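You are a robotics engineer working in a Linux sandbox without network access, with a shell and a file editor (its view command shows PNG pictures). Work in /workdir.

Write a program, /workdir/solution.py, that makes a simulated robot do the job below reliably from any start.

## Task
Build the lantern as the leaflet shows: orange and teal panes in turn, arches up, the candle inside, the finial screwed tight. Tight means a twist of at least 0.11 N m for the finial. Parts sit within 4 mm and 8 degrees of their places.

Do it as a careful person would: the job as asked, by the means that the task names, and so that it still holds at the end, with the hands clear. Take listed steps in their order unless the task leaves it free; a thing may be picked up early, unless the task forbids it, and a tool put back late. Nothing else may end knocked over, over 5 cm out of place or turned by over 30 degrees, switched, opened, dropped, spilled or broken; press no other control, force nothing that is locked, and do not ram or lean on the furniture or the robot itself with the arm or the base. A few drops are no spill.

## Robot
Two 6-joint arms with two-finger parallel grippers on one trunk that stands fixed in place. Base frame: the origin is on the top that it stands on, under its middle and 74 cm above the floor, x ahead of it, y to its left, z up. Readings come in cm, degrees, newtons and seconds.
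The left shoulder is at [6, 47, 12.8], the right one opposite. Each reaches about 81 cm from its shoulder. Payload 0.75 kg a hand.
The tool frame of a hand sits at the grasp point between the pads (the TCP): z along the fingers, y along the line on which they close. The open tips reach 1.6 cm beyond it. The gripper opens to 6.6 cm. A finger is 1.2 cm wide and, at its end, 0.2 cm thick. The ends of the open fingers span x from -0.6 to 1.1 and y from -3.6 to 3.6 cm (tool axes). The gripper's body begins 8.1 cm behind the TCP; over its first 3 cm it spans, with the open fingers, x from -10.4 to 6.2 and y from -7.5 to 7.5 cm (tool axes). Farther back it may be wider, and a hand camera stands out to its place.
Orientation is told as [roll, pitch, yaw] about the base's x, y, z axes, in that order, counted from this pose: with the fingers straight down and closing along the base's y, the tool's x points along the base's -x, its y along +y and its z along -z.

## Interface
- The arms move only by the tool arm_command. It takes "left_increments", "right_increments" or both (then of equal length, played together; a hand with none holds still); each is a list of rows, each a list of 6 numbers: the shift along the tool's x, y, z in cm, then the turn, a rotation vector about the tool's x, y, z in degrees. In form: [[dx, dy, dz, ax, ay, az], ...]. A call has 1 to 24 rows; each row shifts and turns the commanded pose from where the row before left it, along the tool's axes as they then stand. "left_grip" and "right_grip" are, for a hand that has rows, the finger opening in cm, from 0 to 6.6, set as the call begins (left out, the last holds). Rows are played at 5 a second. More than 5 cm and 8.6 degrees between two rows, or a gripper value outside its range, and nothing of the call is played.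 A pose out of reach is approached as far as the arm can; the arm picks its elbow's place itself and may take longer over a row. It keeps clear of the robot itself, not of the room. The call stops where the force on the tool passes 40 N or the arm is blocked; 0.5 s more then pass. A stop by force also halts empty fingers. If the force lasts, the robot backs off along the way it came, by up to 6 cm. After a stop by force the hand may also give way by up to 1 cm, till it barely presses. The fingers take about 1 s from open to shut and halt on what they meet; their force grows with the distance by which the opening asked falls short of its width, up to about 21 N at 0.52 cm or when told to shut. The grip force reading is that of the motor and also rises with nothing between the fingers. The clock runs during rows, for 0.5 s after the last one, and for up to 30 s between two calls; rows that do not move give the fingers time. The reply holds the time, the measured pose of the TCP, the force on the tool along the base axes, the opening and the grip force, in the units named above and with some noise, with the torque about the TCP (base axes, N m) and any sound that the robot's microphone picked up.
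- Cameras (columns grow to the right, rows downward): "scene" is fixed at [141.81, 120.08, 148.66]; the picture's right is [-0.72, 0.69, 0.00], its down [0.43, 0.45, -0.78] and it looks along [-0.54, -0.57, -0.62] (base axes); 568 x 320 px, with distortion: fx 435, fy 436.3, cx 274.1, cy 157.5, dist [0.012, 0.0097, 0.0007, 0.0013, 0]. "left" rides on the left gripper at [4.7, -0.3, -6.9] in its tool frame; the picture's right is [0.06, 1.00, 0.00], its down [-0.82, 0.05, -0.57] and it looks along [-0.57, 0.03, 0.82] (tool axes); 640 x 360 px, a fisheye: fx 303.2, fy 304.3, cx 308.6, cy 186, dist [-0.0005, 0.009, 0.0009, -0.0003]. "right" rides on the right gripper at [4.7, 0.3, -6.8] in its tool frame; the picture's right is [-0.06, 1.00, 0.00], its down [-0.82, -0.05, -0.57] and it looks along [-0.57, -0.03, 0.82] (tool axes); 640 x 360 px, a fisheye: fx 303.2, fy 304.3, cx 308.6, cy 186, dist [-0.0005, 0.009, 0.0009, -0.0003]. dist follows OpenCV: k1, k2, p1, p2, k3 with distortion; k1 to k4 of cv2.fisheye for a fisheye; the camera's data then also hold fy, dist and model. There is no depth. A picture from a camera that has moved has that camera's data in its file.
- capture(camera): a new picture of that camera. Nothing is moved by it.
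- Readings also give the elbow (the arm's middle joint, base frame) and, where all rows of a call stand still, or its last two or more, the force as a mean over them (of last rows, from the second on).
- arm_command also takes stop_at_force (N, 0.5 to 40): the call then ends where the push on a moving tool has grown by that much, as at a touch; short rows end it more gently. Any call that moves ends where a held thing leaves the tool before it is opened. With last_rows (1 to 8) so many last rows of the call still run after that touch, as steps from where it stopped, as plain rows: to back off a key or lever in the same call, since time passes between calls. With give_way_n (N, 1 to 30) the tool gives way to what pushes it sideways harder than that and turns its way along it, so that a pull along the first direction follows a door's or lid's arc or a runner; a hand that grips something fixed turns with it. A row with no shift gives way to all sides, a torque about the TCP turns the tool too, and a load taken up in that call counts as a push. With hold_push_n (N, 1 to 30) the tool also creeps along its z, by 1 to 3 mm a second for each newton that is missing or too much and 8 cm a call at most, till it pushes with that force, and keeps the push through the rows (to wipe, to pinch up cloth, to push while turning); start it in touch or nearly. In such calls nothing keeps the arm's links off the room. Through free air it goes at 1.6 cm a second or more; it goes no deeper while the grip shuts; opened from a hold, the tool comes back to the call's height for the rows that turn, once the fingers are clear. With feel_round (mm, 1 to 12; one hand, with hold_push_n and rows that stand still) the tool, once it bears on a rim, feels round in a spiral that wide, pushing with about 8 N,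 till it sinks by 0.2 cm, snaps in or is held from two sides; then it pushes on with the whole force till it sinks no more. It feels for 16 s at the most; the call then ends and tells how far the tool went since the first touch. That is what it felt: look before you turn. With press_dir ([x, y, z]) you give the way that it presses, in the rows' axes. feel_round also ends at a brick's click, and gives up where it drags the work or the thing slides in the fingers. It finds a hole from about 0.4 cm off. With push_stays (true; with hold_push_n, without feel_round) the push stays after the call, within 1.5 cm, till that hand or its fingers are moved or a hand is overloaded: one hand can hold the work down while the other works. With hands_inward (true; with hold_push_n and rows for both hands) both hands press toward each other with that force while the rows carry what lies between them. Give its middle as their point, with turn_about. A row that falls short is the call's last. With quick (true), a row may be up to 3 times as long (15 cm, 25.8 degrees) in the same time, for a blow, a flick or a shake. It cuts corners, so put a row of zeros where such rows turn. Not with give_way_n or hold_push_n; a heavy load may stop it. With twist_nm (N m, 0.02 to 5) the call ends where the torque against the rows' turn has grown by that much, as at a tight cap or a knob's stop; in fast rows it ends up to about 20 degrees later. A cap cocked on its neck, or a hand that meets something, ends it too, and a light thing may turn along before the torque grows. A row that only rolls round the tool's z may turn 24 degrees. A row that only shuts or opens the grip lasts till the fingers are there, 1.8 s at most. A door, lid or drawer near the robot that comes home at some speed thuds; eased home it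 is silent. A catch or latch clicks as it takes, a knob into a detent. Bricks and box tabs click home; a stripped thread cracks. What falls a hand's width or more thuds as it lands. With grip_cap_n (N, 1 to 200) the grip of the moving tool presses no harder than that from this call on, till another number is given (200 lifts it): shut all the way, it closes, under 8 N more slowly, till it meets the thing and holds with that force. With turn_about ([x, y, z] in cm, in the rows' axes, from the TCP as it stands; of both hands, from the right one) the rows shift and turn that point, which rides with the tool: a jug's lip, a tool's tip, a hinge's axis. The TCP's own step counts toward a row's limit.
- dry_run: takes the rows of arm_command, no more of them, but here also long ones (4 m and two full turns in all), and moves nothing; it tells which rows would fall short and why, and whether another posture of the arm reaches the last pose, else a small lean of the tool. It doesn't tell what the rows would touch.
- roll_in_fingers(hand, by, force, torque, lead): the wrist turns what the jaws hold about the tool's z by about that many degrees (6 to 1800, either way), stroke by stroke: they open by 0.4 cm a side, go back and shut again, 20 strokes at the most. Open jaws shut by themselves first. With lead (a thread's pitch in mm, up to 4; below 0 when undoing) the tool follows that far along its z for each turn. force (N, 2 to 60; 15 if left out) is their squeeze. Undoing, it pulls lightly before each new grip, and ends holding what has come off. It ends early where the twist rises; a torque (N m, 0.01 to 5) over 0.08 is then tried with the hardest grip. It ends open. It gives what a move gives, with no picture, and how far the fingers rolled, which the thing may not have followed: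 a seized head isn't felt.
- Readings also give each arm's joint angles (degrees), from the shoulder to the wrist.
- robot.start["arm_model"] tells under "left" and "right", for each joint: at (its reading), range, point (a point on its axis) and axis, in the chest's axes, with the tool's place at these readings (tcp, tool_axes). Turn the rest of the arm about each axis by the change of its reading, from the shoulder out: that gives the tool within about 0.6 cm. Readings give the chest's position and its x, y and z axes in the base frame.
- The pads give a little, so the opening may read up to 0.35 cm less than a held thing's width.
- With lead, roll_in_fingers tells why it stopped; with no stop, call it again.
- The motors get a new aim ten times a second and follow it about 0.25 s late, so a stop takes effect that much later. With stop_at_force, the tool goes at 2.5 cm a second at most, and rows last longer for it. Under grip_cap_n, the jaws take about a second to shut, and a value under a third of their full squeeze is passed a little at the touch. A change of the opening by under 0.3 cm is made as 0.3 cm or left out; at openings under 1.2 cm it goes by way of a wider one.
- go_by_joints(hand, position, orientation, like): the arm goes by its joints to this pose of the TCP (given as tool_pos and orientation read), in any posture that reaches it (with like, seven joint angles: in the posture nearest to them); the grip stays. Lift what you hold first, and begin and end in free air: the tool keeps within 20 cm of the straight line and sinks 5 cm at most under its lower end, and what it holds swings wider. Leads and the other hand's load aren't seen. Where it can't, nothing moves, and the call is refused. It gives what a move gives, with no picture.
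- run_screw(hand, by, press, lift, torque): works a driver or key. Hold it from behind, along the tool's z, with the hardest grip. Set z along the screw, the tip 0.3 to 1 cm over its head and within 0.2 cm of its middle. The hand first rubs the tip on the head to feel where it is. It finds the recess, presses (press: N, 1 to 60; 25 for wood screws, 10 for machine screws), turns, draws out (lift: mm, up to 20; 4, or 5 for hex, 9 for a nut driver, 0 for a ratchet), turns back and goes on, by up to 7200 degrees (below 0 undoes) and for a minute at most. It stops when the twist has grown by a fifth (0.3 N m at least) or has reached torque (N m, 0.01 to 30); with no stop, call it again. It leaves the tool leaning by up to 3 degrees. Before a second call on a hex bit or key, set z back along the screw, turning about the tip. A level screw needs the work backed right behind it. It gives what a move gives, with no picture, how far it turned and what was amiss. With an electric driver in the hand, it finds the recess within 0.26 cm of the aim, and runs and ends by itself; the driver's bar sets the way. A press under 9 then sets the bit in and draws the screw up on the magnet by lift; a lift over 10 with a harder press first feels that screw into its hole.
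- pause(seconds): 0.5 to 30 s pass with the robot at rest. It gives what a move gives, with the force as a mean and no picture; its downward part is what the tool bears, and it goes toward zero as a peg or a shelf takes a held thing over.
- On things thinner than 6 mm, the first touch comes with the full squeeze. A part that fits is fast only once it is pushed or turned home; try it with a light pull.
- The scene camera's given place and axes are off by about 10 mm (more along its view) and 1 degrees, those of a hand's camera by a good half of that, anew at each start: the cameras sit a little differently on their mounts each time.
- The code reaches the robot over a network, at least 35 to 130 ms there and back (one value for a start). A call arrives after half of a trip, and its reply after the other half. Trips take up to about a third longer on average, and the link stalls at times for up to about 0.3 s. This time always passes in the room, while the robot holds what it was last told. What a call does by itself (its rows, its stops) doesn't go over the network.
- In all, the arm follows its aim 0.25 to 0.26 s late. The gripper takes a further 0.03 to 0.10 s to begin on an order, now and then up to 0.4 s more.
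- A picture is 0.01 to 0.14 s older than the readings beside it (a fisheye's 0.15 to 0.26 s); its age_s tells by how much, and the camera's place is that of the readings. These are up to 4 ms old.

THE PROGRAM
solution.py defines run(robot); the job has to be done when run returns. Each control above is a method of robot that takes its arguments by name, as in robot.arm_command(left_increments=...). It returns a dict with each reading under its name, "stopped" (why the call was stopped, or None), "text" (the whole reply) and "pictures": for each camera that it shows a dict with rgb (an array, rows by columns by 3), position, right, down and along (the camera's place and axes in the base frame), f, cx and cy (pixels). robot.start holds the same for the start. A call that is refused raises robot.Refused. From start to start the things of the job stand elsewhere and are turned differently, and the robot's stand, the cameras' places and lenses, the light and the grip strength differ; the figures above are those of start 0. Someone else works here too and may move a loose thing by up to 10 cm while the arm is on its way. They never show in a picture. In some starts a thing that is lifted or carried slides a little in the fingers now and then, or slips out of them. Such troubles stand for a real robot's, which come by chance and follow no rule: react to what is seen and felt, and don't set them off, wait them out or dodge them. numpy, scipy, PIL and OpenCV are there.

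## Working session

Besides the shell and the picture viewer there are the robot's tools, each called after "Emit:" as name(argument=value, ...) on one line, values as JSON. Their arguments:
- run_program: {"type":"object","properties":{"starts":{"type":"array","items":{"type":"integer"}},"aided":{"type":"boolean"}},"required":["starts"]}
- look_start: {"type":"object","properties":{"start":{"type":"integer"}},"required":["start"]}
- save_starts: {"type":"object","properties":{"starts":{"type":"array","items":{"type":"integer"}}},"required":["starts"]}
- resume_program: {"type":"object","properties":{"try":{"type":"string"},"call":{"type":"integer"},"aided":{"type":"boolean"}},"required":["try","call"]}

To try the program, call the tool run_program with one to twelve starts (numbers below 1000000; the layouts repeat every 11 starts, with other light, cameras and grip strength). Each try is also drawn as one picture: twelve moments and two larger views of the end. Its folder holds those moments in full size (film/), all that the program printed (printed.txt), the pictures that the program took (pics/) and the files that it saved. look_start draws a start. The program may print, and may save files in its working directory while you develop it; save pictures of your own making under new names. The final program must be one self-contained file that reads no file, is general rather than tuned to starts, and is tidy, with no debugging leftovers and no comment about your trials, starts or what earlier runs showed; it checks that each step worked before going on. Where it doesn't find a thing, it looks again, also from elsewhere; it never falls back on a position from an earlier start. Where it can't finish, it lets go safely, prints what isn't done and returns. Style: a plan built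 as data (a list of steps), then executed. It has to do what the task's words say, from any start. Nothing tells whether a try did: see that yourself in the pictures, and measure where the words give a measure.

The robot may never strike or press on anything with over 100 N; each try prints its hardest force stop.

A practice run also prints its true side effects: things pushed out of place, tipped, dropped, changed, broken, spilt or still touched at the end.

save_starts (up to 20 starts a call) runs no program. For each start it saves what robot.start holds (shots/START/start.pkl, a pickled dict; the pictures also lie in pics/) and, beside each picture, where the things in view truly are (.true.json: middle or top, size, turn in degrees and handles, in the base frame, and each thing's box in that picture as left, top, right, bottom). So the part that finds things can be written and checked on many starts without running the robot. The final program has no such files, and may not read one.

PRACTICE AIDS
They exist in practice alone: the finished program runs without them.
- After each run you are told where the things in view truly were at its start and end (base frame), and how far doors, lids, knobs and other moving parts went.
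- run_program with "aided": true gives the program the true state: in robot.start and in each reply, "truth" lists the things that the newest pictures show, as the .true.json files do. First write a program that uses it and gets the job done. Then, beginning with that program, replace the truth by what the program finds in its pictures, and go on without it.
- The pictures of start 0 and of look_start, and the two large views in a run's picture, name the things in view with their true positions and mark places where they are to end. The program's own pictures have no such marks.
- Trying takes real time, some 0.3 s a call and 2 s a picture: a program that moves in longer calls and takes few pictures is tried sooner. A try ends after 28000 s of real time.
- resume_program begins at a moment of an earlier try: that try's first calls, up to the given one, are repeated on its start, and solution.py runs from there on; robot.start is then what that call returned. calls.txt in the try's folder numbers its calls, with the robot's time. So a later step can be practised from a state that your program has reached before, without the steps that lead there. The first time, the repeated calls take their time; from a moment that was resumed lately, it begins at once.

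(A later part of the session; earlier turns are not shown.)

```bash
cd /workdir && cat src/a_geom.py src/a_dev.py src/b_arm.py
```

```text
import heapq
import re

import cv2
import numpy as np
from scipy.optimize import least_squares
from scipy.spatial import ConvexHull
from scipy.spatial.transform import Rotation

# ----------------------------------------------------------------------------
# Poses: 4 x 4 matrices, centimetres and degrees
# ----------------------------------------------------------------------------


class Trouble(Exception):
    """A step did not work."""


def turn(axis, degrees):
    c, s = np.cos(np.radians(degrees)), np.sin(np.radians(degrees))
    i, j = (axis + 1) % 3, (axis + 2) % 3
    T = np.eye(4)
    T[i, i], T[i, j], T[j, i], T[j, j] = c, -s, s, c
    return T


def shift(x=0.0, y=0.0, z=0.0):
    T = np.eye(4)
    T[:3, 3] = x, y, z
    return T


def upright(x, y, z=0.0, yaw=0.0):
    return shift(x, y, z) @ turn(2, yaw)


DOWN = turn(1, 180)


def hand_pose(x, y, z, yaw=0.0, pitch=0.0):
    """Fingers down; at yaw 0 the hand's camera looks towards +x."""
    return upright(x, y, z, yaw) @ turn(1, pitch) @ DOWN


def from_vector(v):
    T = shift(*v[:3])
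    T[:3, :3] = Rotation.from_rotvec(v[3:], degrees=True).as_matrix()
    return T


def to_vector(T):
    return np.r_[T[:3, 3], Rotation.from_matrix(T[:3, :3]).as_rotvec(degrees=True)]


def inverse(T):
    out = np.eye(4)
    out[:3, :3] = T[:3, :3].T
    out[:3, 3] = -T[:3, :3].T @ T[:3, 3]
    return out


def apply(T, points):
    return np.asarray(points, float) @ T[:3, :3].T + T[:3, 3]


def yaw_of(T):
    return np.degrees(np.arctan2(T[1, 0] - T[0, 1], T[0, 0] + T[1, 1]))


def tilt_of(T):
    return np.degrees(np.arccos(np.clip(T[2, 2], -1, 1)))


def wrap(angle, period=360.0):
    return (angle + period / 2) % period - period / 2


def polar(radius, degrees, z=0.0):
    a = np.radians(degrees)
    return np.stack(np.broadcast_arrays(radius * np.cos(a), radius * np.sin(a), z), -1)


def unit(v):
    return v / (np.linalg.norm(v, axis=-1, keepdims=True) + 1e-12)


def grid(*axes):
    return np.stack(np.meshgrid(*axes, indexing="ij"), -1).reshape(-1, len(axes))


def span(half, step):
    n = int(round(half / step))
    return np.arange(-n, n + 1) * step


note_why = []
NOTES = []
def note(*words): NOTES.append(' '.join(str(w) for w in words))
def vnote(*words): pass
# ----------------------------------------------------------------------------
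# The arms
# ----------------------------------------------------------------------------

UPPER_ARM, FOREARM, WRIST, REACH = (5.96, 30.0), 30.0, 19.97, 59.8
FINGERTIP = shift(0.25, 0.0, 1.6)          # the middle of the fingertips in the tool frame
JOINT_PLAY = np.array([0.12, 0.6, 0.4, 0.2, 0.25, 0.15])   # lag of each joint behind its aim
JOINT_LOW = np.array([-170, -100, 14, -170, -100, -171])
JOINT_HIGH = np.array([170, 68, 174, 170, 123, 171])
LEAST_ROOM, MOST_ROOM = 10.0, 23.0         # for the upper arm to lean out sideways


class Arm:
    """One arm. Poses are those of the fingertips, corrected by the calibration."""

    def __init__(self, robot, side):
        self.robot, self.side = robot, side
        self.sign = 1 if side == "right" else -1
        chest = np.array(robot.start["chest position"])
        self.shoulder = chest + robot.start["arm_model"][side]["point"][1]
        self.room = LEAST_ROOM
        self.load = None                   # the part in the hand
        self.errors = np.zeros(15)         # joint offsets, sag, turn of the camera's mount
        self.take(robot.start)
        self.aim = self.q.copy()
        picture = robot.start["pictures"][side]
        eye = shift(*picture["position"])
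        eye[:3, :3] = Rotation.from_matrix(np.c_[picture["right"], picture["down"], picture["along"]]).as_matrix()
        self.eye = inverse(self.pose) @ eye   # the camera, seen from the fingertips

    def forward(self, q):
        s = self.sign
        return (shift(*self.shoulder) @ turn(2, s * q[0]) @ turn(1, q[1])
                @ shift(UPPER_ARM[0], 0, UPPER_ARM[1]) @ turn(1, q[2]) @ shift(z=FOREARM)
                @ turn(2, s * q[3]) @ turn(1, q[4]) @ turn(2, s * q[5]) @ shift(z=WRIST))

    def backward(self, T):
        """Joint angles for a tool pose as the motors read it; None if out of reach."""
        w = T[:3, 3] - WRIST * T[:3, 2] - self.shoulder
        a, b, d = np.hypot(*UPPER_ARM), FOREARM, np.linalg.norm(w)
        if not 8 < d < a + b:
            return None
        bend = np.degrees(np.arctan2(*UPPER_ARM))
        waist = np.degrees(np.arctan2(w[1], w[0]))
        elbow = np.degrees(np.arccos((d * d - a * a - b * b) / (2 * a * b))) + bend
        lift = np.degrees(np.arctan2(np.hypot(w[0], w[1]), w[2])
                          - np.arccos((d * d + a * a - b * b) / (2 * a * d))) - bend
        M = (turn(2, waist) @ turn(1, lift + elbow))[:3, :3].T @ T[:3, :3]
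        roll, pitch, spin = np.degrees([np.arctan2(M[1, 2], M[0, 2]), np.arccos(np.clip(M[2, 2], -1, 1)),
                                        np.arctan2(M[2, 1], -M[2, 0])])
        s = self.sign
        return np.array([s * waist, lift, elbow, s * roll, pitch, s * spin])

    def true_joints(self, q, errors):
        upper, fore, hand = np.sin(np.radians([q[1] + 11, q[1] + q[2], q[1] + q[2] + q[4]]))
        sag = errors[6:9] * [(upper + fore) / 2, fore, hand]
        return q + errors[:6] + [0, sag[0], sag[1], 0, sag[2], 0]

    def pose_at(self, q, errors=None):
        e = self.errors if errors is None else errors
        return self.forward(self.true_joints(q, e)) @ FINGERTIP @ from_vector(e[9:])

    def joints_for(self, T):
        """Joint readings that put the fingertips at T; None if out of reach."""
        true = self.backward(T @ inverse(FINGERTIP @ from_vector(self.errors[9:])))
        if true is None:
            return None
        q = true
        for _ in range(2):
            q = q + true - self.true_joints(q, self.errors)
        return q if np.all(q > JOINT_LOW) and np.all(q < JOINT_HIGH) and self.lean(q) < self.room else None

    @staticmethod
    def lean(q):
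        """How far the top of the upper arm stands out sideways behind the shoulder."""
        waist, lift = np.radians(q[:2])
        return -UPPER_ARM[1] * np.sin(lift) * np.sin(waist) + 3.5 * abs(np.cos(waist))

    @property
    def pose(self):
        return self.pose_at(self.q)

    def take(self, reply):
        """Take in the readings of a reply."""
        T = shift(*reply[self.side + "_tool_pos"])
        T[:3, :3] = Rotation.from_euler("xyz", reply[self.side + "_orientation"], degrees=True).as_matrix()
        told = np.delete(reply[self.side + "_joint angles"], 2)
        finer = self.backward(T @ DOWN)
        self.q = told if finer is None else told + np.clip(wrap(finer - told), -0.06, 0.06)
        self.width = reply[self.side + "_gripper_width"]
        self.reply = reply

    def row(self, start, end):
        return to_vector(inverse(self.forward(start)) @ self.forward(end)).tolist()

    def play(self, aims, grip=None, **options):
        """Send joint aims as rows, cut to the length that a row may have."""
        rows, last = [], self.aim
        for aim in aims:
            step = self.row(last, aim)
            n = int(max(np.linalg.norm(step[:3]) / 4.5, np.linalg.norm(step[3:]) / 7.8)) + 1
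            for q in np.linspace(last, aim, n + 1)[1:]:
                rows.append((self.row(last, q), q))
                last = q
        if grip is not None:
            options[self.side + "_grip"] = float(grip)
        for k in range(0, len(rows), 24):
            part = rows[k:k + 24]
            self.take(self.robot.arm_command(**{self.side + "_increments": [r for r, _ in part]}, **options))
            self.aim = part[-1][1]
            if self.reply["stopped"] or np.abs(self.aim - self.q).max() > 12:
                self.aim = self.q.copy()
                return False
        return True

    def need(self, T):
        q = self.joints_for(T)
        if q is None:
            raise Trouble("a place is out of the %s arm's reach" % self.side)
        return q

    def follow(self, path, learn=0.0, still=0, **options):
        """Follow a path of joint angles, leading each joint by its lag.

        With learn, that share of the error at the end corrects the aim (in free air only).
        """
        aims, last, lead = [], self.q, np.zeros(6)
        for q in path:
            lead = np.clip(lead + q - last, -JOINT_PLAY, JOINT_PLAY)
            aims.append(q + lead)
            last = q
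        done = self.play(aims + aims[-1:] * still, **options)
        if done and learn:
            miss = last - self.q
            small = np.clip(miss, -JOINT_PLAY - 0.3, JOINT_PLAY + 0.3)
            self.aim = self.aim - learn * small - 0.9 * (miss - small)
        return done

    def line(self, T, start=None, pace=3.0, height=None):
        """Joint angles along the straight line to T; with a height, along an arc as near that height as can be."""
        A = self.pose if start is None else start
        first, last = self.q if start is None else self.need(A), self.need(T)
        way = T[:3, 3] - A[:3, 3]

        def joints_at(share):
            between = first + share * (last - first)
            P, point = self.pose_at(between), A[:3, 3] + share * way
            if height is None:
                P[:3, 3] = point
            else:
                P = self.raised(clear_of_mast(P), max(height, point[2]))
            q = self.joints_for(P)
            return between if q is None else q

        def up_to(a, qa, b, qb):
            if b - a < 0.02 or np.linalg.norm((self.forward(qa) - self.forward(qb))[:3, 3]) < 1.7 * pace:
                return [qb]
            middle = joints_at((a + b) / 2)
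            return up_to(a, qa, (a + b) / 2, middle) + up_to((a + b) / 2, middle, b, qb)

        n = int(max(np.linalg.norm(way) / pace, np.abs(last - first)[[0, 3, 4, 5]].max() / (2.2 * pace))) + 1
        shares = (1 - np.cos(np.linspace(0, np.pi, n + 1 + (n > 1)))) / 2
        joints = [first, *map(joints_at, shares[1:-1]), last]
        return [q for stretch in zip(shares, joints, shares[1:], joints[1:]) for q in up_to(*stretch)]

    def raised(self, T, height):
        """The pose T at that height, or as high as the arm gets there."""
        wrist = apply(T, [0, 0, -WRIST - FINGERTIP[2, 3]]) - self.shoulder
        top = min(height - T[2, 3], np.sqrt(max(REACH ** 2 - wrist[0] ** 2 - wrist[1] ** 2, 0)) - wrist[2])
        for rise in np.arange(top, min(top, 0) - 0.1, -0.5):
            if self.joints_for(shift(z=rise) @ T) is not None:
                return shift(z=rise) @ T
        return T

    def move(self, T, pace=3.0, learn=0.3, **options):
        return self.follow(self.line(T, pace=pace), learn, **options)

    def ascent(self, T, height):
        """The poses from T up to a height; at the end of its reach the arm has to draw in to get there."""
        top = max(T, self.raised(T, height), key=lambda P: P[2, 3])
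        inward = (self.shoulder - top[:3, 3]) * [1, 1, 0]
        if top[2, 3] > height - 0.5 or np.linalg.norm(inward) < 40:
            return [T, top]
        inner = self.raised(clear_of_mast(shift(*7 * unit(inward)) @ top), height)
        return [T, top] + [inner] * (self.joints_for(inner) is not None)

    def route(self, T, height):
        """Straight up to a height, across, and straight down to T."""
        out, back = self.ascent(self.pose, height), self.ascent(T, height)[::-1]
        if len(out) == len(back) == 3 and np.linalg.norm((T - self.pose)[:3, 3]) < 7:
            out, back = out[:2], back[1:]
        stops, path = out + back, []
        for k in range(1, len(stops)):
            if np.abs(stops[k] - stops[k - 1]).max() > 0.05 or k == len(stops) - 1:
                path += self.line(stops[k], stops[k - 1] if path else None, height=height if k == len(out) else None)
        return path

    def travel(self, T, height, **options):
        if not self.follow(self.route(T, height), 0.3, **options):
            raise Trouble("the %s arm was stopped on its way" % self.side)

    def gets_to(self, T, height):
        """Ask the robot whether its own body is in the way of a pose."""
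        route = self.route(T, height)
        aims = [self.aim] + route[::-(len(route) // 20 + 1)][::-1]
        rows = [self.row(a, b) for a, b in zip(aims, aims[1:])]
        short = re.search(r"short: row([^(]*)", self.robot.dry_run(**{self.side + "_increments": rows})["text"])
        return not short or str(len(rows)) not in re.findall(r"\d+", short.group(1))

    def settle(self, T, point=(0, 0, 0), across=0.06, along=0.2, tries=8):
        """Move till a point that rides with the hand is where pose T has it."""
        for _ in range(tries):
            self.move(T)
            miss = apply(self.pose, point) - apply(T, point)
            if np.hypot(*miss[:2]) < across and abs(miss[2]) < along:
                break
        return miss

    def spin(self, angle, pace=7.5, **options):
        """Turn the last joint alone to an angle."""
        goal = self.sign * angle
        steps = np.linspace(self.aim[5], goal, int(abs(goal - self.aim[5]) / pace) + 2)[1:]
        return self.play([np.r_[self.aim[:5], a] for a in steps], **options)

    @property
    def angle(self):
        """The aim of the last joint, counted clockwise as seen from the wrist."""
        return self.sign * self.aim[5]

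    @property
    def twist(self):
        """The torque that opposes a clockwise turn of a hand that points down."""
        return self.reply[self.side + "_torque"][2]

    def relax(self):
        """Stop pushing: aim at where the arm stands."""
        self.play([self.q])

    def grip(self, width, **options):
        self.play([self.aim], grip=width, **options)
        return self.width
```

```bash
cd /workdir && cat src/c_shape.py src/d_parts.py src/e_view.py src/f_calib.py
```

```text
# ----------------------------------------------------------------------------
# Shapes: edges (point and direction) to match, and convex solids that hide edges
# ----------------------------------------------------------------------------


def segment(a, b, step=0.4, trim=0.15):
    a, b = np.asarray(a, float), np.asarray(b, float)
    length = np.linalg.norm(b - a)
    t = np.linspace(trim / length, 1 - trim / length, max(2, int(length / step)))[:, None]
    return np.hstack([a + t * (b - a), np.tile((b - a) / length, (len(t), 1))])


def arc(radius, z, first=0, last=360, step=0.4):
    n = max(2, int(np.radians(last - first) * radius / step))
    a = first + (last - first) * (np.arange(n) + 0.5) / n
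    return np.hstack([polar(radius, a, z), polar(1, a + 90)])


def outline(corners, step=0.4, trim=0.15):
    return np.vstack([segment(a, b, step, trim) for a, b in zip(corners, np.roll(corners, -1, 0))])


def faces(*polygons):
    """The planes (outward normal, distance) of the convex solid around some polygons."""
    planes = ConvexHull(np.vstack(polygons)).equations * [1, 1, 1, -1]
    return planes[np.unique(planes.round(4) + 0.0, axis=0, return_index=True)[1]]


def rectangle(x, y, z):
    return np.array([[x, y, z], [-x, y, z], [-x, -y, z], [x, -y, z]], float)


def hexagon(radius, z):
    return polar(radius, np.arange(6) * 60.0, z)


def moved_edges(T, edges):
    return np.hstack([apply(T, edges[:, :3]), edges[:, 3:] @ T[:3, :3].T])


def moved_solids(T, solids, grow=0.0):
    out = []
    for planes in solids:
        normals = planes[:, :3] @ T[:3, :3].T
        out.append(np.c_[normals, planes[:, 3] + normals @ T[:3, 3] + grow])
    return out


def hidden(points, eye, solids):
    """Which points one of the solids hides from the eye."""
    out = np.zeros(len(points), bool)
    for planes in solids:
        a = points @ planes[:, :3].T - planes[:, 3]
        b = planes[:, :3] @ eye - planes[:, 3]
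        t = a / np.where(np.abs(a - b) < 1e-9, 1e-9, a - b)
        enter = np.where((a > 0) & (b <= 0), t, 0).max(1)
        leave = np.where((a <= 0) & (b > 0), t, 1).min(1)
        out |= (enter < leave) & ~((a > 0) & (b > 0)).any(1)
    return out


class Shape:
    def __init__(self):
        self.lines, self.cones, self.solids = np.zeros((0, 6)), [], []

    def draw(self, *edges):
        self.lines = np.vstack([self.lines, *edges])
        return self

    def prism(self, lower, upper, step=0.5, rims=(True, True), ribs=True):
        self.solids.append(faces(lower, upper))
        self.draw(*[outline(np.asarray(p), step) for p, on in zip((lower, upper), rims) if on])
        return self.draw(*[segment(a, b, step, 0.1) for a, b in zip(lower, upper) if ribs])

    def cone(self, r0, z0, r1, z1, step=0.4, rims=(True, True), sides=True):
        around = np.arange(16) * 22.5
        self.solids.append(faces(polar(r0, around, z0), polar(r1, around, z1)))
        if sides:
            self.cones.append((np.eye(4), r0, z0, r1, z1, step))
        return self.draw(*[arc(r, z, step=step) for r, z, on in zip((r0, r1), (z0, z1), rims) if on])

    def add(self, other, T=np.eye(4)):
        self.cones += [(T @ cone[0], *cone[1:]) for cone in other.cones]
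        self.solids += moved_solids(T, other.solids)
        return self.draw(moved_edges(T, other.lines))

    def edges(self, eye):
        """The edges and outlines that the eye (in the shape's frame) can see."""
        parts = [self.lines]
        for T, r0, z0, r1, z1, step in self.cones:
            e = apply(inverse(T), eye)
            c = (r0 + (r1 - r0) / (z1 - z0) * (e[2] - z0)) / (np.hypot(e[0], e[1]) + 1e-9)
            for side in (-1, 1) if abs(c) < 0.98 else ():
                a = np.degrees(np.arctan2(e[1], e[0]) + side * np.arccos(c))
                parts.append(moved_edges(T, segment(polar(r0, a, z0), polar(r1, a, z1), step, 0.1)))
        edges = np.vstack(parts)
        return edges[~hidden(edges[:, :3], eye, moved_solids(np.eye(4), self.solids, -0.04))]


def finger_shape(width):
    """Both fingers, in the frame of the fingertips."""
    def cut(side, depth, thickness):
        back, front, gap = -0.52 - 0.363 * depth, 0.52 + 0.175 * depth, 0.101 * depth
        corners = np.array([[front, gap, -depth], [back, gap, -depth], [back, thickness, -depth], [front, thickness, -depth]])
        return (corners + [0, width / 2, 0]) * [1, side, 1]

    shape = Shape()
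    for side in (-1, 1):
        tip, root = cut(side, 0, 0.004), cut(side, 3, 1.525)
        shape.draw(segment(tip[0], tip[1], 0.1, 0.2), segment(tip[3], root[3], 0.25, 0.3),
                   segment(tip[1], root[1], 0.25, 0.3))
        shape.solids += [faces(tip, cut(side, 8, 4.06)), faces(cut(side, 4.9, 4.6), cut(side, 8, 8.0))]
    return shape


# ----------------------------------------------------------------------------
# The parts of the kit
# ----------------------------------------------------------------------------

SOCKET_RADIUS, SOCKET_TOP = 6.5, 2.6
POST_HEIGHT, PEG, PANE_HEIGHT, COLLAR_TOP = 12.7, 1.8, 10.8, 7.41


def base_shape():
    sixth = Shape().cone(1.35, 0.9, 1.35, SOCKET_TOP, rims=(False, False), sides=False)
    sixth.draw(arc(1.35, SOCKET_TOP, -100, 100, 0.35),
               outline(polar(0.82, np.array([180, 300, 60]), SOCKET_TOP), 0.35, 0.3))
    wall = Shape().prism(rectangle(0.46, 3.25, 0.9), rectangle(0.46, 3.25, SOCKET_TOP), rims=(False, False), ribs=False)
    wall.draw(*[segment([x, -1.8, SOCKET_TOP], [x, 1.8, SOCKET_TOP]) for x in (-0.46, 0.46)])
    shape = Shape().prism(hexagon(9, 0), hexagon(9, 0.6), 0.55)
    for k in range(6):
        shape.add(sixth, turn(2, 60 * k) @ shift(SOCKET_RADIUS))
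        shape.add(wall, turn(2, 60 * k + 30) @ shift(SOCKET_RADIUS * np.cos(np.pi / 6)))
    return shape.draw(arc(2.41, 2.27, step=0.5), arc(1.99, 2.27, step=0.5))


def post_shape():
    third = Shape().draw(arc(0.875, POST_HEIGHT, 16, 104, 0.22), arc(0.9, PEG, 16, 104, 0.15),
                         segment([0.335, -0.2, POST_HEIGHT], [0.335, 0.2, POST_HEIGHT], 0.13, 0.08))
    for y in (-0.2, 0.2):
        third.draw(segment([0.335, y, POST_HEIGHT], [0.875, y, POST_HEIGHT], 0.13, 0.1),
                   segment([0.875, y, PEG], [0.875, y, POST_HEIGHT], 0.7, 0.4))
    shape = Shape().cone(0.9, PEG, 0.9, POST_HEIGHT, 0.5, (False, False))
    for k in range(3):
        shape.add(third, turn(2, 120 * k))
    return shape


def candle_shape():
    shape = Shape().cone(1.89, 0, 1.89, 5.65, 0.3, (True, False)).cone(1.89, 5.65, 1.73, 5.8, 0.3, (False, True), False)
    return shape.cone(0.13, 5.9, 0.46, 6.62, 0.2, (False, False)).cone(0.46, 6.62, 0.03, 7.8, 0.2, (False, False))


def box_shape(x, y, z, step=0.5):
    return Shape().prism(rectangle(x / 2, y / 2, 0), rectangle(x / 2, y / 2, z), step)


def roof_shape():
    shape = Shape().prism(hexagon(8, 0), hexagon(8.5, 1.43), ribs=False)
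    shape.solids.append(faces(hexagon(8.5, 1.43), hexagon(5.31, 2.48)))
    shape.prism(hexagon(5.31, 2.48), hexagon(4.5, 3.97))
    shape.prism(hexagon(4.5, 3.97), hexagon(1.4, 5.67), rims=(False, False))
    return shape.cone(1.5, 5.4, 1.5, COLLAR_TOP, 0.3, (False, True)).cone(0.3, COLLAR_TOP, 0.3, 8.1, 0.2, (False, True))


def finial_shape():
    shape = Shape().cone(1.35, 0, 1.35, 1.35, 0.2).cone(1.35, 1.35, 0.7, 1.68, rims=(False, False), sides=False)
    return shape.cone(0.7, 1.68, 0.965, 2.46, 0.2, (False, False)).cone(0.965, 2.46, 0.07, 3.8, 0.2, (True, False))


BASE, POST, CANDLE, ROOF, FINIAL = base_shape(), post_shape(), candle_shape(), roof_shape(), finial_shape()
MAST_RADIUS = 2.3
MAST = Shape().cone(5.5, 0, 5.5, 3).cone(4, 3, 4, 10).cone(MAST_RADIUS, 10, MAST_RADIUS, 70)
PANE, BLOCK, RACK = box_shape(5.7, 0.3, PANE_HEIGHT, 0.35), box_shape(9.6, 15, 2.4), box_shape(7, 21.2, 2.1)
BLOCK_SEATS = [shift(x, y, 0.7) for x in (-2.5, 2.5) for y in (-5, 0, 5)]
RACK_SEATS = [shift(0, y, 0.5) for y in np.arange(-9, 10, 3.6)]
SOCKETS = [turn(2, 60 * k) @ shift(SOCKET_RADIUS, 0, 0.9) for k in range(6)]
SLOTS = [turn(2, 60 * k + 30) @ shift(SOCKET_RADIUS * np.cos(np.pi / 6), 0, SOCKET_TOP) @ turn(2, 90) for k in range(6)]


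# ----------------------------------------------------------------------------
# Pictures of the hand cameras, and fitting shapes to them
# ----------------------------------------------------------------------------


def sample(image, uv):
    uv = np.asarray(uv, np.float32)
    flat = uv.reshape(-1, 2)
    padded = np.vstack([flat, np.zeros((-len(flat) % 1024, 2), np.float32)]).reshape(-1, 1024, 2)
    out = cv2.remap(image, padded, None, cv2.INTER_LINEAR, borderMode=cv2.BORDER_REPLICATE)
    return out.reshape((-1,) + image.shape[2:])[:len(flat)].reshape(uv.shape[:-1] + image.shape[2:])


class Fit:
    """A fitted pose, the share of its edges that were found, and how well they pin it."""

    def __init__(self, pose, share, count, information):
        self.pose, self.share, self.count, self.information = pose, share, count, information


class View:
    def __init__(self, picture, arm):
        self.rgb, self.arm, self.q, self.width = picture["rgb"], arm, arm.q.copy(), arm.width
        self.focal = np.array([picture["f"], picture["fy"]])
        self.centre = np.array([picture["cx"], picture["cy"]])
        self.dist = np.array(picture["dist"], float)
        self.size = np.array(self.rgb.shape[1::-1])
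        self.image = cv2.GaussianBlur(12 * np.sqrt(self.rgb.astype(np.float32) + 4), (0, 0), 0.7)
        self.fields = {}
        self.locate()

    def locate(self):
        """Place the camera by the arm's calibration."""
        self.hand = self.arm.pose_at(self.q)
        self.camera = self.hand @ self.arm.eye
        self.eye = self.camera[:3, 3]
        self.fingers = moved_solids(self.hand, finger_shape(self.width).solids, 0.1)

    def project(self, points):
        c = (np.asarray(points, float) - self.eye) @ self.camera[:3, :3]
        r = np.hypot(c[..., 0], c[..., 1]) + 1e-12
        t = np.arctan2(r, c[..., 2])
        bent = t * np.polyval(np.r_[self.dist[::-1], 1], t * t)
        return self.centre + self.focal * c[..., :2] * (bent / r)[..., None]

    def inside(self, uv, border=4):
        return (np.all((uv > border) & (uv < self.size - border), -1)
                & (np.linalg.norm((uv - self.centre) / self.focal, axis=-1) < 1.02))

    def shows(self, points, blockers=()):
        return self.inside(self.project(points)) & ~hidden(points, self.eye, self.fingers + list(blockers))

    def colours(self, points):
        """The colours at these points, with the table as white."""
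        smooth = cv2.GaussianBlur(self.rgb.astype(np.float32), (0, 0), 1.0)
        around = grid(span(20, 1.5), span(20, 1.5), [0.0]) + [*self.eye[:2], 0]
        table = sample(smooth, self.project(around[self.shows(around)])) + 1
        table = table[table.min(1) >= np.median(table.min(1))]
        return sample(smooth, self.project(points)) / np.median(table, 0)

    def visible(self, shape, T, blockers):
        edges = shape.edges(apply(inverse(T), self.eye))
        points = apply(T, edges[:, :3])
        return edges[self.inside(self.project(points)) & ~hidden(points, self.eye, blockers)]

    def crossing(self, edges):
        """Where edges lie in the picture, and the directions along and across them."""
        uv = self.project(edges[:, :3])
        along = unit(self.project(edges[:, :3] + 0.01 * edges[:, 3:]) - uv)
        return uv, along, along[:, ::-1] * [-1, 1]

    def find_edges(self, edges, reach):
        """The nearest clear edge of the picture across each given one, within reach pixels."""
        uv, along, across = self.crossing(edges)
        s = span(reach + 1, 0.5)
        line = uv[:, None] + s[:, None] * across[:, None]
        profile = sum(sample(self.image, line + k * along[:, None]) for k in (-1, 0, 1)) / 3
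        slope = np.linalg.norm(profile[:, 2:] - profile[:, :-2], axis=2) / np.sqrt(3)
        s, middle = s[2:-2], slope[:, 1:-1]
        peaks = (middle >= slope[:, :-2]) & (middle >= slope[:, 2:]) & (middle > 2.0)
        merit = peaks * np.minimum(middle, 10) * np.exp(-(s / reach) ** 2)
        i, k = merit.argmax(1), np.arange(len(edges))
        a, b, c = slope[k, i], slope[k, i + 1], slope[k, i + 2]
        offset = s[i] + np.clip(0.25 * (a - c) / np.minimum(a - 2 * b + c, -1e-6), -0.25, 0.25)
        return uv + offset[:, None] * across, across, merit.max(1) > 0

    def fit(self, shape, T, sigma, blockers=(), reaches=(5, 3, 2, 2), prior=None):
        """Fit a shape's pose; sigma tells how far (cm, degrees, in its frame) it may be from the prior."""
        prior = T if prior is None else prior
        stiffness = 1 / np.maximum(np.asarray(sigma, float), 1e-4) ** 2
        blockers = self.fingers + list(blockers)
        for reach in reaches:
            edges = self.visible(shape, T, blockers)
            if len(edges) < 8:
                return Fit(prior, 0.0, 0, np.zeros((6, 6)))
            found, across, ok = self.find_edges(moved_edges(T, edges), reach)
            for _ in range(3):
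                points = apply(T, edges[:, :3])
                uv = self.project(points)
                miss = np.sum((found - uv) * across, 1)
                pull = np.stack([np.sum((self.project(points + 0.01 * T[:3, k]) - uv) * across, 1) / 0.01
                                 for k in range(3)], 1)
                J = np.hstack([pull, np.radians(np.cross(edges[:, :3], pull))])
                weight = ok / (1 + (miss / (0.25 * reach)) ** 2) / (0.5 * reach) ** 2
                information = J.T @ (J * weight[:, None])
                away = to_vector(inverse(prior) @ T)
                T = T @ from_vector(np.linalg.solve(information + np.diag(stiffness),
                                                    J.T @ (weight * miss) - stiffness * away))
        good = ok & (np.abs(miss) < 0.9)
        return Fit(T, good.mean(), int(good.sum()), information)

    def edge_field(self, blur):
        """For each pixel the direction (as a doubled angle) of the edges near it."""
        if blur not in self.fields:
            gx, gy = (cv2.Sobel(self.image, cv2.CV_32F, 1 - k, k, scale=1 / 8) for k in (0, 1))
            xx, yy, xy = (gx * gx).mean(2), (gy * gy).mean(2), (gx * gy).mean(2)
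            self.fields[blur] = cv2.GaussianBlur(np.dstack([xx - yy, 2 * xy]) / (xx + yy + 9)[..., None], (0, 0), blur)
        return self.fields[blur]

    def sweep(self, shape, T, offsets, blockers=(), blur=1.5, points=160):
        """Rate many small changes of a pose (rows of 6) by the edges under the shape."""
        edges = self.visible(shape, T, self.fingers + list(blockers))
        if len(edges) < 8:
            return np.zeros(len(offsets))
        edges = edges[::max(1, len(edges) // points)]
        across = self.crossing(moved_edges(T, edges))[2]
        doubled = np.c_[across[:, 0] ** 2 - across[:, 1] ** 2, 2 * across[:, 0] * across[:, 1]]
        turns = Rotation.from_rotvec(offsets[:, 3:], degrees=True).as_matrix()
        places = edges[:, :3] @ turns.transpose(0, 2, 1) + offsets[:, None, :3]
        return np.sum(sample(self.edge_field(blur), self.project(apply(T, places))) * doubled, 2).mean(1)

    def search(self, shape, T, offsets, sigma, blockers=(), blur=1.5, keep=3):
        """Sweep, then fit from the best few places."""
        rating, fits = self.sweep(shape, T, offsets, blockers, blur), []
        steps = np.array([np.diff(np.unique(c)).min() if np.ptp(c) else 1 for c in offsets.T])
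        for _ in range(keep):
            best = offsets[rating.argmax()]
            fits.append(self.fit(shape, T @ from_vector(best), sigma, blockers))
            rating[np.all(np.abs(offsets - best) < 2.5 * steps, 1)] = -1
        return max(fits, key=lambda f: f.count * f.share)


def changes(x=(0, 1), y=(0, 1), z=(0, 1), roll=(0, 1), pitch=(0, 1), yaw=(0, 1)):
    """All combinations of changes of a pose, each given as (half range, step)."""
    return grid(*[span(*r) for r in (x, y, z, roll, pitch, yaw)])


# ----------------------------------------------------------------------------
# Calibration: the camera against the fingertips, and the joints against the lantern's base
# ----------------------------------------------------------------------------


def calibrate_eye(arm, views):
    """Find the fingertips in the pictures, and so the camera's place on the hand."""
    offsets = changes((1.0, 0.07), (1.0, 0.07), (1.8, 0.12))
    offsets[:, :3] = offsets[:, :3] @ arm.eye[:3, :3].T
    found = []
    for view in views:
        shape, view.fingers = finger_shape(view.width), []
        shape.solids = []
        start = np.median(found, 0) if found else offsets[view.sweep(shape, view.hand, offsets).argmax()]
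        fit = view.fit(shape, view.hand @ from_vector(start), [1, 1, 1, 0.8, 0.8, 0.8], reaches=(4, 3, 2, 2))
        if fit.share > 0.85:
            found.append(to_vector(inverse(view.hand) @ fit.pose))
    if found:
        arm.eye = inverse(from_vector(np.median(found, 0))) @ arm.eye
    for view in views:
        view.locate()
    return found


ERROR_SIGMA = np.r_[[1.5] * 6, [0.7] * 3, [0.15] * 3, [0.6] * 3]


def calibrate_joints(series):
    """Fit the arms' errors to series of sightings (view, fit) in each of which the base stood still.

    Gives the pose of the base in the last series.
    """
    series = [sightings for sightings in series if sightings]
    arms = list({view.arm.side: view.arm for sightings in series for view, _ in sightings}.values())
    places, terms = [level(sightings[0][1].pose) for sightings in series], []
    for k, sightings in enumerate(series):
        for view, fit in sightings:
            spread = np.linalg.inv(fit.information + 1e-4 * np.eye(6)) + np.diag([0.06] * 3 + [0.15] * 3) ** 2
            terms.append((view, k, inverse(view.hand) @ fit.pose, np.linalg.cholesky(np.linalg.inv(spread)).T))

    def unpack(x):
        errors = {arm.side: x[15 * k:15 * k + 15] for k, arm in enumerate(arms)}
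        moves = x[15 * len(arms):].reshape(-1, 3)
        return errors, [place @ upright(m[0], m[1], 0, m[2]) for place, m in zip(places, moves)]

    def misses(x):
        errors, poses = unpack(x)
        out = [e / ERROR_SIGMA for e in errors.values()]
        for view, k, seen, weight in terms:
            miss = to_vector(inverse(view.arm.pose_at(view.q, errors[view.arm.side]) @ seen) @ poses[k])
            miss[5] = wrap(miss[5], 60)
            out.append(weight @ miss)
        return np.concatenate(out)

    x = least_squares(misses, np.zeros(15 * len(arms) + 3 * len(places)), max_nfev=6).x
    result = least_squares(misses, x, loss="soft_l1", f_scale=2.0, max_nfev=10)
    note("  calibration", len(terms), round(result.cost))
    errors, poses = unpack(result.x)
    for arm in arms:
        arm.errors = errors[arm.side]
    return poses[-1]
```

```bash
cd /workdir && cat src/g_things.py src/g_tz_find.py src/g_u_pane.py
```

```text
# ----------------------------------------------------------------------------
# The things on the table, and how a hand keeps clear of them
# ----------------------------------------------------------------------------


class Thing:
    """A thing that stands on the table, with the parts that stand in it."""

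    def __init__(self, name, body, symmetry, parts=(), pose=None):
        self.name, self.body, self.symmetry, self.pose = name, body, symmetry, pose
        self.parts = dict(parts)           # key: (shape, seat)

    def shape(self):
        whole = Shape().add(self.body)
        for shape, seat in self.parts.values():
            whole.add(shape, seat)
        return whole

    def pose_of(self, key):
        """The pose of one of its parts, or its own."""
        return self.pose if key is None else self.pose @ self.parts[key][1]

    def remove(self, key):
        if key is None:
            self.pose = None
        else:
            del self.parts[key]

    def top(self):
        return self.shape().lines[:, 2].max()

    def solids(self, grow=0.0, body=True, without=()):
        own = [(self.body, np.eye(4))] * body + [part for key, part in self.parts.items() if key not in without]
        return [] if self.pose is None else [s for shape, seat in own
                                             for s in moved_solids(self.pose @ seat, shape.solids, grow)]


def hand_points(width):
    """Points on the outside of the fingers and on the underside of the gripper's body."""
    depth = np.arange(0.0, 9.7, 1.2)
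    across = width / 2 + 0.2 + 0.51 * depth + 2.0 * (depth > 4.6)
    fingers = [np.c_[x * (0.55 + 0.36 * depth), y * np.minimum(across, 7.5), -depth] for x in (-1, 0, 1) for y in (-1, 1)]
    body = grid(np.linspace(-10.6, 6, 9), np.linspace(-7.5, 7.5, 9), [-9.7])
    return np.vstack(fingers + [body[(np.abs(body[:, 0]) < 3) | (np.abs(body[:, 1]) < 4)]])


class Obstacles:
    def __init__(self, solids):
        self.planes = np.vstack(solids)
        self.starts = np.cumsum([0] + [len(s) for s in solids[:-1]])

    def gaps(self, points):
        """How far each point is from the nearest solid."""
        return np.maximum.reduceat(points @ self.planes[:, :3].T - self.planes[:, 3], self.starts, 1).min(1)


HAND_HULL = faces(hand_points(6.6), hand_points(6.6) - [0, 0, 5])


def clear_of_mast(T):
    """The hand's pose T, shifted away from the mast if it comes too near."""
    hand, axis = Obstacles([HAND_HULL]), grid([0.0], [0.0], np.arange(10, 50, 2))
    while hand.gaps(apply(inverse(T), axis)).min() < MAST_RADIUS + 1.5:
        T = shift(*0.3 * unit(T[:2, 3])) @ T
    return T


def level(T):
    return upright(T[0, 3], T[1, 3], 0, yaw_of(T))


def awkwardness(arm, T, heights, points, obstacles):
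    """How unfit the pose T is for the arm, when the hand has to rise from it by these heights."""
    cost = 0.0
    for height in heights:
        q = arm.joints_for(shift(z=height) @ T)
        if q is None or arm.lean(q) > arm.room - 0.7 or q[2] < 24 or q[4] > JOINT_HIGH[4] - 6:
            return np.inf
        cost = max(cost, (q[5] / 110) ** 2 + (max(abs(q[5]) - 150, 0) / 6) ** 2 + (max(50 - q[2], 0) / 12) ** 2)
    gaps = np.min([obstacles.gaps(apply(T, points) + [0, 0, height]) for height in (0, 2, 4)], 0)
    return cost + 4 * np.sum(np.sort(np.maximum(1.2 - gaps, 0))[-3:] ** 2) + 40 * (gaps.min() < 0)


# ----------------------------------------------------------------------------
# Finding things on the table
# ----------------------------------------------------------------------------

CELL = 0.4


def colour_chart(views, points):
    """How surely every view that shows a point sees something coloured there (0 to 1)."""
    chart = np.full(len(points), np.nan)
    for view in views:
        seen = view.shows(points, MAST.solids) & (unit(view.eye - points)[:, 2] > 0.6)
        if seen.any():
            c = view.colours(points[seen])
            chart[seen] = np.fmin(chart[seen], np.clip((np.ptp(c, axis=1) / (c.max(1) + 0.1) - 0.1) / 0.12, 0, 1))
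    return np.nan_to_num(chart, nan=0.4)


def peaks(rating, apart, count):
    """The indices of the best cells of a chart that lie some cells apart."""
    rating, out = rating.copy(), []
    for _ in range(count):
        i, j = np.unravel_index(rating.argmax(), rating.shape)
        out.append((i, j))
        rating[max(i - apart, 0):i + apart + 1, max(j - apart, 0):j + apart + 1] = -np.inf
    return out


def by_colour(views, shape, symmetry, xs, ys, free):
    """Likely poses of a coloured thing, from its footprint."""
    chart = colour_chart(views, grid(xs, ys, [0.5])).reshape(len(xs), len(ys)).astype(np.float32)
    cells = span(np.hypot(*shape.lines[:, :2].T).max() + 2.5, CELL)
    yaws, ratings = np.arange(0, max(symmetry, 1), 4.0), []
    for yaw in yaws:
        gaps = Obstacles(moved_solids(turn(2, yaw), shape.solids)).gaps(grid(cells, cells, [0.15]))
        inner, rim = gaps < 0, (gaps > 0.5) & (gaps < 2)
        mask = (inner / inner.sum() - 0.8 * rim / rim.sum()).reshape(len(cells), -1).astype(np.float32)
        ratings.append(cv2.filter2D(chart, -1, mask, borderType=cv2.BORDER_REPLICATE))
    best, rating = np.argmax(ratings, 0), np.where(free, np.max(ratings, 0), -1)
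    return [upright(xs[i], ys[j], 0, yaws[best[i, j]]) for i, j in peaks(rating, 5, 5)
            if rating[i, j] > max(0.3, rating.max() - 0.25)]


def by_outline(views, shape, xs, ys, free, blockers):
    """Likely places of a small round thing, from its outline in each view."""
    ratings = np.zeros((len(views), *free.shape))
    for i, j in grid(np.arange(0, len(xs), 12), np.arange(0, len(ys), 12)):
        tile = np.s_[i:i + 12, j:j + 12]
        places = grid(xs[tile[0]], ys[tile[1]], [0.0])
        middle = places.mean(0)
        for view, rating in zip(views, ratings) if free[tile].any() else ():
            seen = view.shows(places + [0, 0, 2], blockers) & (unit(view.eye - places)[:, 2] > 0.6)
            if seen.mean() > 0.3:
                found = view.sweep(shape, shift(*middle), np.c_[places - middle, 0 * places], blur=1.5, points=60)
                rating[tile] = (seen * found).reshape(rating[tile].shape)
    rating = np.linalg.norm([cv2.dilate(r, np.ones((5, 5))) + 0.1 * r for r in ratings], 4, axis=0)
    return [upright(xs[i], ys[j]) for i, j in peaks(np.where(free, rating, -1), 6, 5)]


def confirm(views, shape, T, symmetry, blockers):
    """Fit a guess in the views that show it best. Gives the share of edges found, and the sightings."""
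    def worth(view):
        return len(view.visible(shape, T, view.fingers + blockers)) / np.linalg.norm(view.eye - T[:3, 3])

    ranked = sorted(views, key=worth, reverse=True)[:3]
    offsets = changes((1.5, 0.25), (1.5, 0.25), yaw=(8 * bool(symmetry), 2))
    sigma = [1, 1, 0.3, 0.7, 0.7, 3 if symmetry else 0]
    fits = [(view, view.search(shape, T, offsets, sigma, blockers, 2.0, 2))
            for view in ranked if worth(view) > 0.5 * worth(ranked[0])]
    return (np.mean([fit.share for _, fit in fits]) if fits else 0.0), fits


def find(thing, views, low, high, others):
    """Search a stretch of the table for a thing. Gives the share of its edges found, and the sightings."""
    xs, ys = (np.arange(a, b, CELL) for a, b in zip(low, high))
    free = (Obstacles(others).gaps(grid(xs, ys, [0.5])) > 1).reshape(len(xs), len(ys))
    if thing.symmetry:
        guesses = by_colour(views, thing.body, min(thing.symmetry, 180), xs, ys, free)
        guesses += [T @ turn(2, 180) for T in guesses if thing.symmetry > 180]
    else:
        guesses = by_outline(views, thing.body, xs, ys, free, others)
    results = [confirm(views, thing.shape(), T, thing.symmetry, others) for T in guesses]
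    vnote("  find", thing.name, [(round(float(s), 2), T[:2, 3].round(1).tolist()) for (s, _), T in zip(results, guesses)])
    return max(results, key=lambda r: r[0], default=(0.0, []))


def room_beside(arm, views):
    """How far the upper arm may lean out: a wall may stand where the table ends."""
    ends, out = [], np.arange(48, 72, 0.25)
    for view in views:
        lines = np.stack([grid([x], -arm.sign * out, [0.0]) for x in np.arange(18, 33)])
        lines = lines[[view.shows(line[:64]).all() for line in lines]]
        if len(lines) >= 5:
            c = np.log(view.colours(lines) + 0.05)
            step = np.median(np.linalg.norm(c[:, 4:] - c[:, :-4], axis=2), 0)
            if step.max() > 0.2:
                ends.append(out[2:-2][np.argmax(step > max(0.2, 0.4 * step.max()))])
    if -arm.sign * arm.robot.start["pictures"]["scene"]["position"][1] > abs(arm.shoulder[1]) + MOST_ROOM:
        return MOST_ROOM                   # the scene camera looks in from that side
    return np.clip(np.median(ends) - abs(arm.shoulder[1]) - 0.5, LEAST_ROOM, 15.0) if ends else LEAST_ROOM


def tints(views, rack):
    """How much more teal than orange each pane in the rack looks."""
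    seen = {key: [] for key in rack.parts}
    glass = grid(span(1.5, 0.3), [0.0], np.arange(2, 9, 0.4))
    for view in views:
        fit = view.search(rack.shape(), rack.pose, changes((2, 0.25), (2, 0.25)), [1, 1, 0.5, 1, 1, 2], blur=2.0, keep=2)
        placed = Thing(rack.name, rack.body, rack.symmetry, rack.parts, fit.pose)
        for key, (_, seat) in rack.parts.items() if fit.share > 0.55 else ():
            points = apply(fit.pose @ seat, glass)
            facing = np.abs(unit(view.eye - points) @ fit.pose[:3, 1]) > 0.2
            points = points[facing & view.shows(points, placed.solids(0.1, without=[key]))]
            if len(points):
                c = view.colours(points)
                seen[key] += list((c[:, 2] - c[:, 0]) / (c.sum(1) + 0.05))
    return {key: np.percentile(values, 70) for key, values in seen.items() if len(values) > 20}
# ----------------------------------------------------------------------------
# Panes: a hand's camera sees the pane between its fingers edge on
# ----------------------------------------------------------------------------

PADS = shift(z=-0.8)                       # where a part turns in the fingers
STAYED, TURNED, SLID = (0.05, 0.07, 0.3), (0.04, 0.1, 5.0), (0.15, 0.7, 4.0)   # doubts in x, z and pitch


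def top_edge_merits(view, T, s):
    """How much each place s along a pane's top edge looks like its near end, and like its far end."""
    y = span(0.24, 0.03)
    uv = view.project(apply(T, grid(s, y, [PANE_HEIGHT]))).reshape(len(s), len(y), 2)
    colours = sample(view.image, uv)
    along, across = (np.linalg.norm(np.gradient(uv, axis=k), axis=2) for k in (0, 1))
    sharp = np.linalg.norm(np.gradient(colours[:, 6:11].mean(1), axis=0), axis=1) / along[:, 8] * view.inside(uv[:, 8])
    sides = np.linalg.norm(np.gradient(colours, axis=1), axis=2) / across
    sides = np.minimum(sides[:, 1:6].max(1), sides[:, 11:16].max(1))
    flanked = np.cumsum(((np.clip(sides / 8, 0, 1) - 0.6) * along[:, 8])[::-1])[::-1]
    return 2 * np.sqrt(np.minimum(sharp, 25)), 0.5 * flanked + 8 * sharp / (sharp + 6)


def pane_in_plane(view, T, pushed):
    """The pose of the pane in the hand, which was at T, from the two ends of its top edge."""
    flip = turn(2, 180 * (apply(inverse(T), view.eye)[0] < 0))
    T = T @ flip
    eye, pivot = apply(inverse(T), [view.eye, (view.hand @ PADS)[:3, 3]])
    s = span(5.4, 0.02)
    merits = top_edge_merits(view, T, s)

    def rate(moves, doubt):
        x, z, angle = moves[:, 0], moves[:, 1], np.radians(moves[:, 2])
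        rating = -0.5 * np.sum((moves / doubt) ** 2, 1)
        for end, merit in zip((2.85, -2.85), merits):
            dx, dz = end - pivot[0], PANE_HEIGHT - pivot[2]
            px = pivot[0] + x + dx * np.cos(angle) + dz * np.sin(angle) - eye[0]
            pz = pivot[2] + z - dx * np.sin(angle) + dz * np.cos(angle) - eye[2]
            rating += np.interp(eye[0] + px * (PANE_HEIGHT - eye[2]) / np.minimum(pz, -0.1), s, merit)
        return rating

    results = []
    for doubt, odds in ((STAYED, 0), (TURNED, -0.5 if pushed else -3), (SLID, -4)):
        moves = grid(*[span(3 * d, min(d / 4, step)) for d, step in zip(doubt, (0.04, 0.025, 0.12))])
        rating = rate(moves, doubt) + odds
        results.append((rating.max(), moves[rating.argmax()]))
    vnote("  pane", *[np.r_[r, m].round(2) for r, m in results])
    x, z, pitch = max(results, key=lambda result: result[0])[1]
    return T @ shift(*pivot + [x, 0, z]) @ turn(1, pitch) @ shift(*-pivot) @ flip
```

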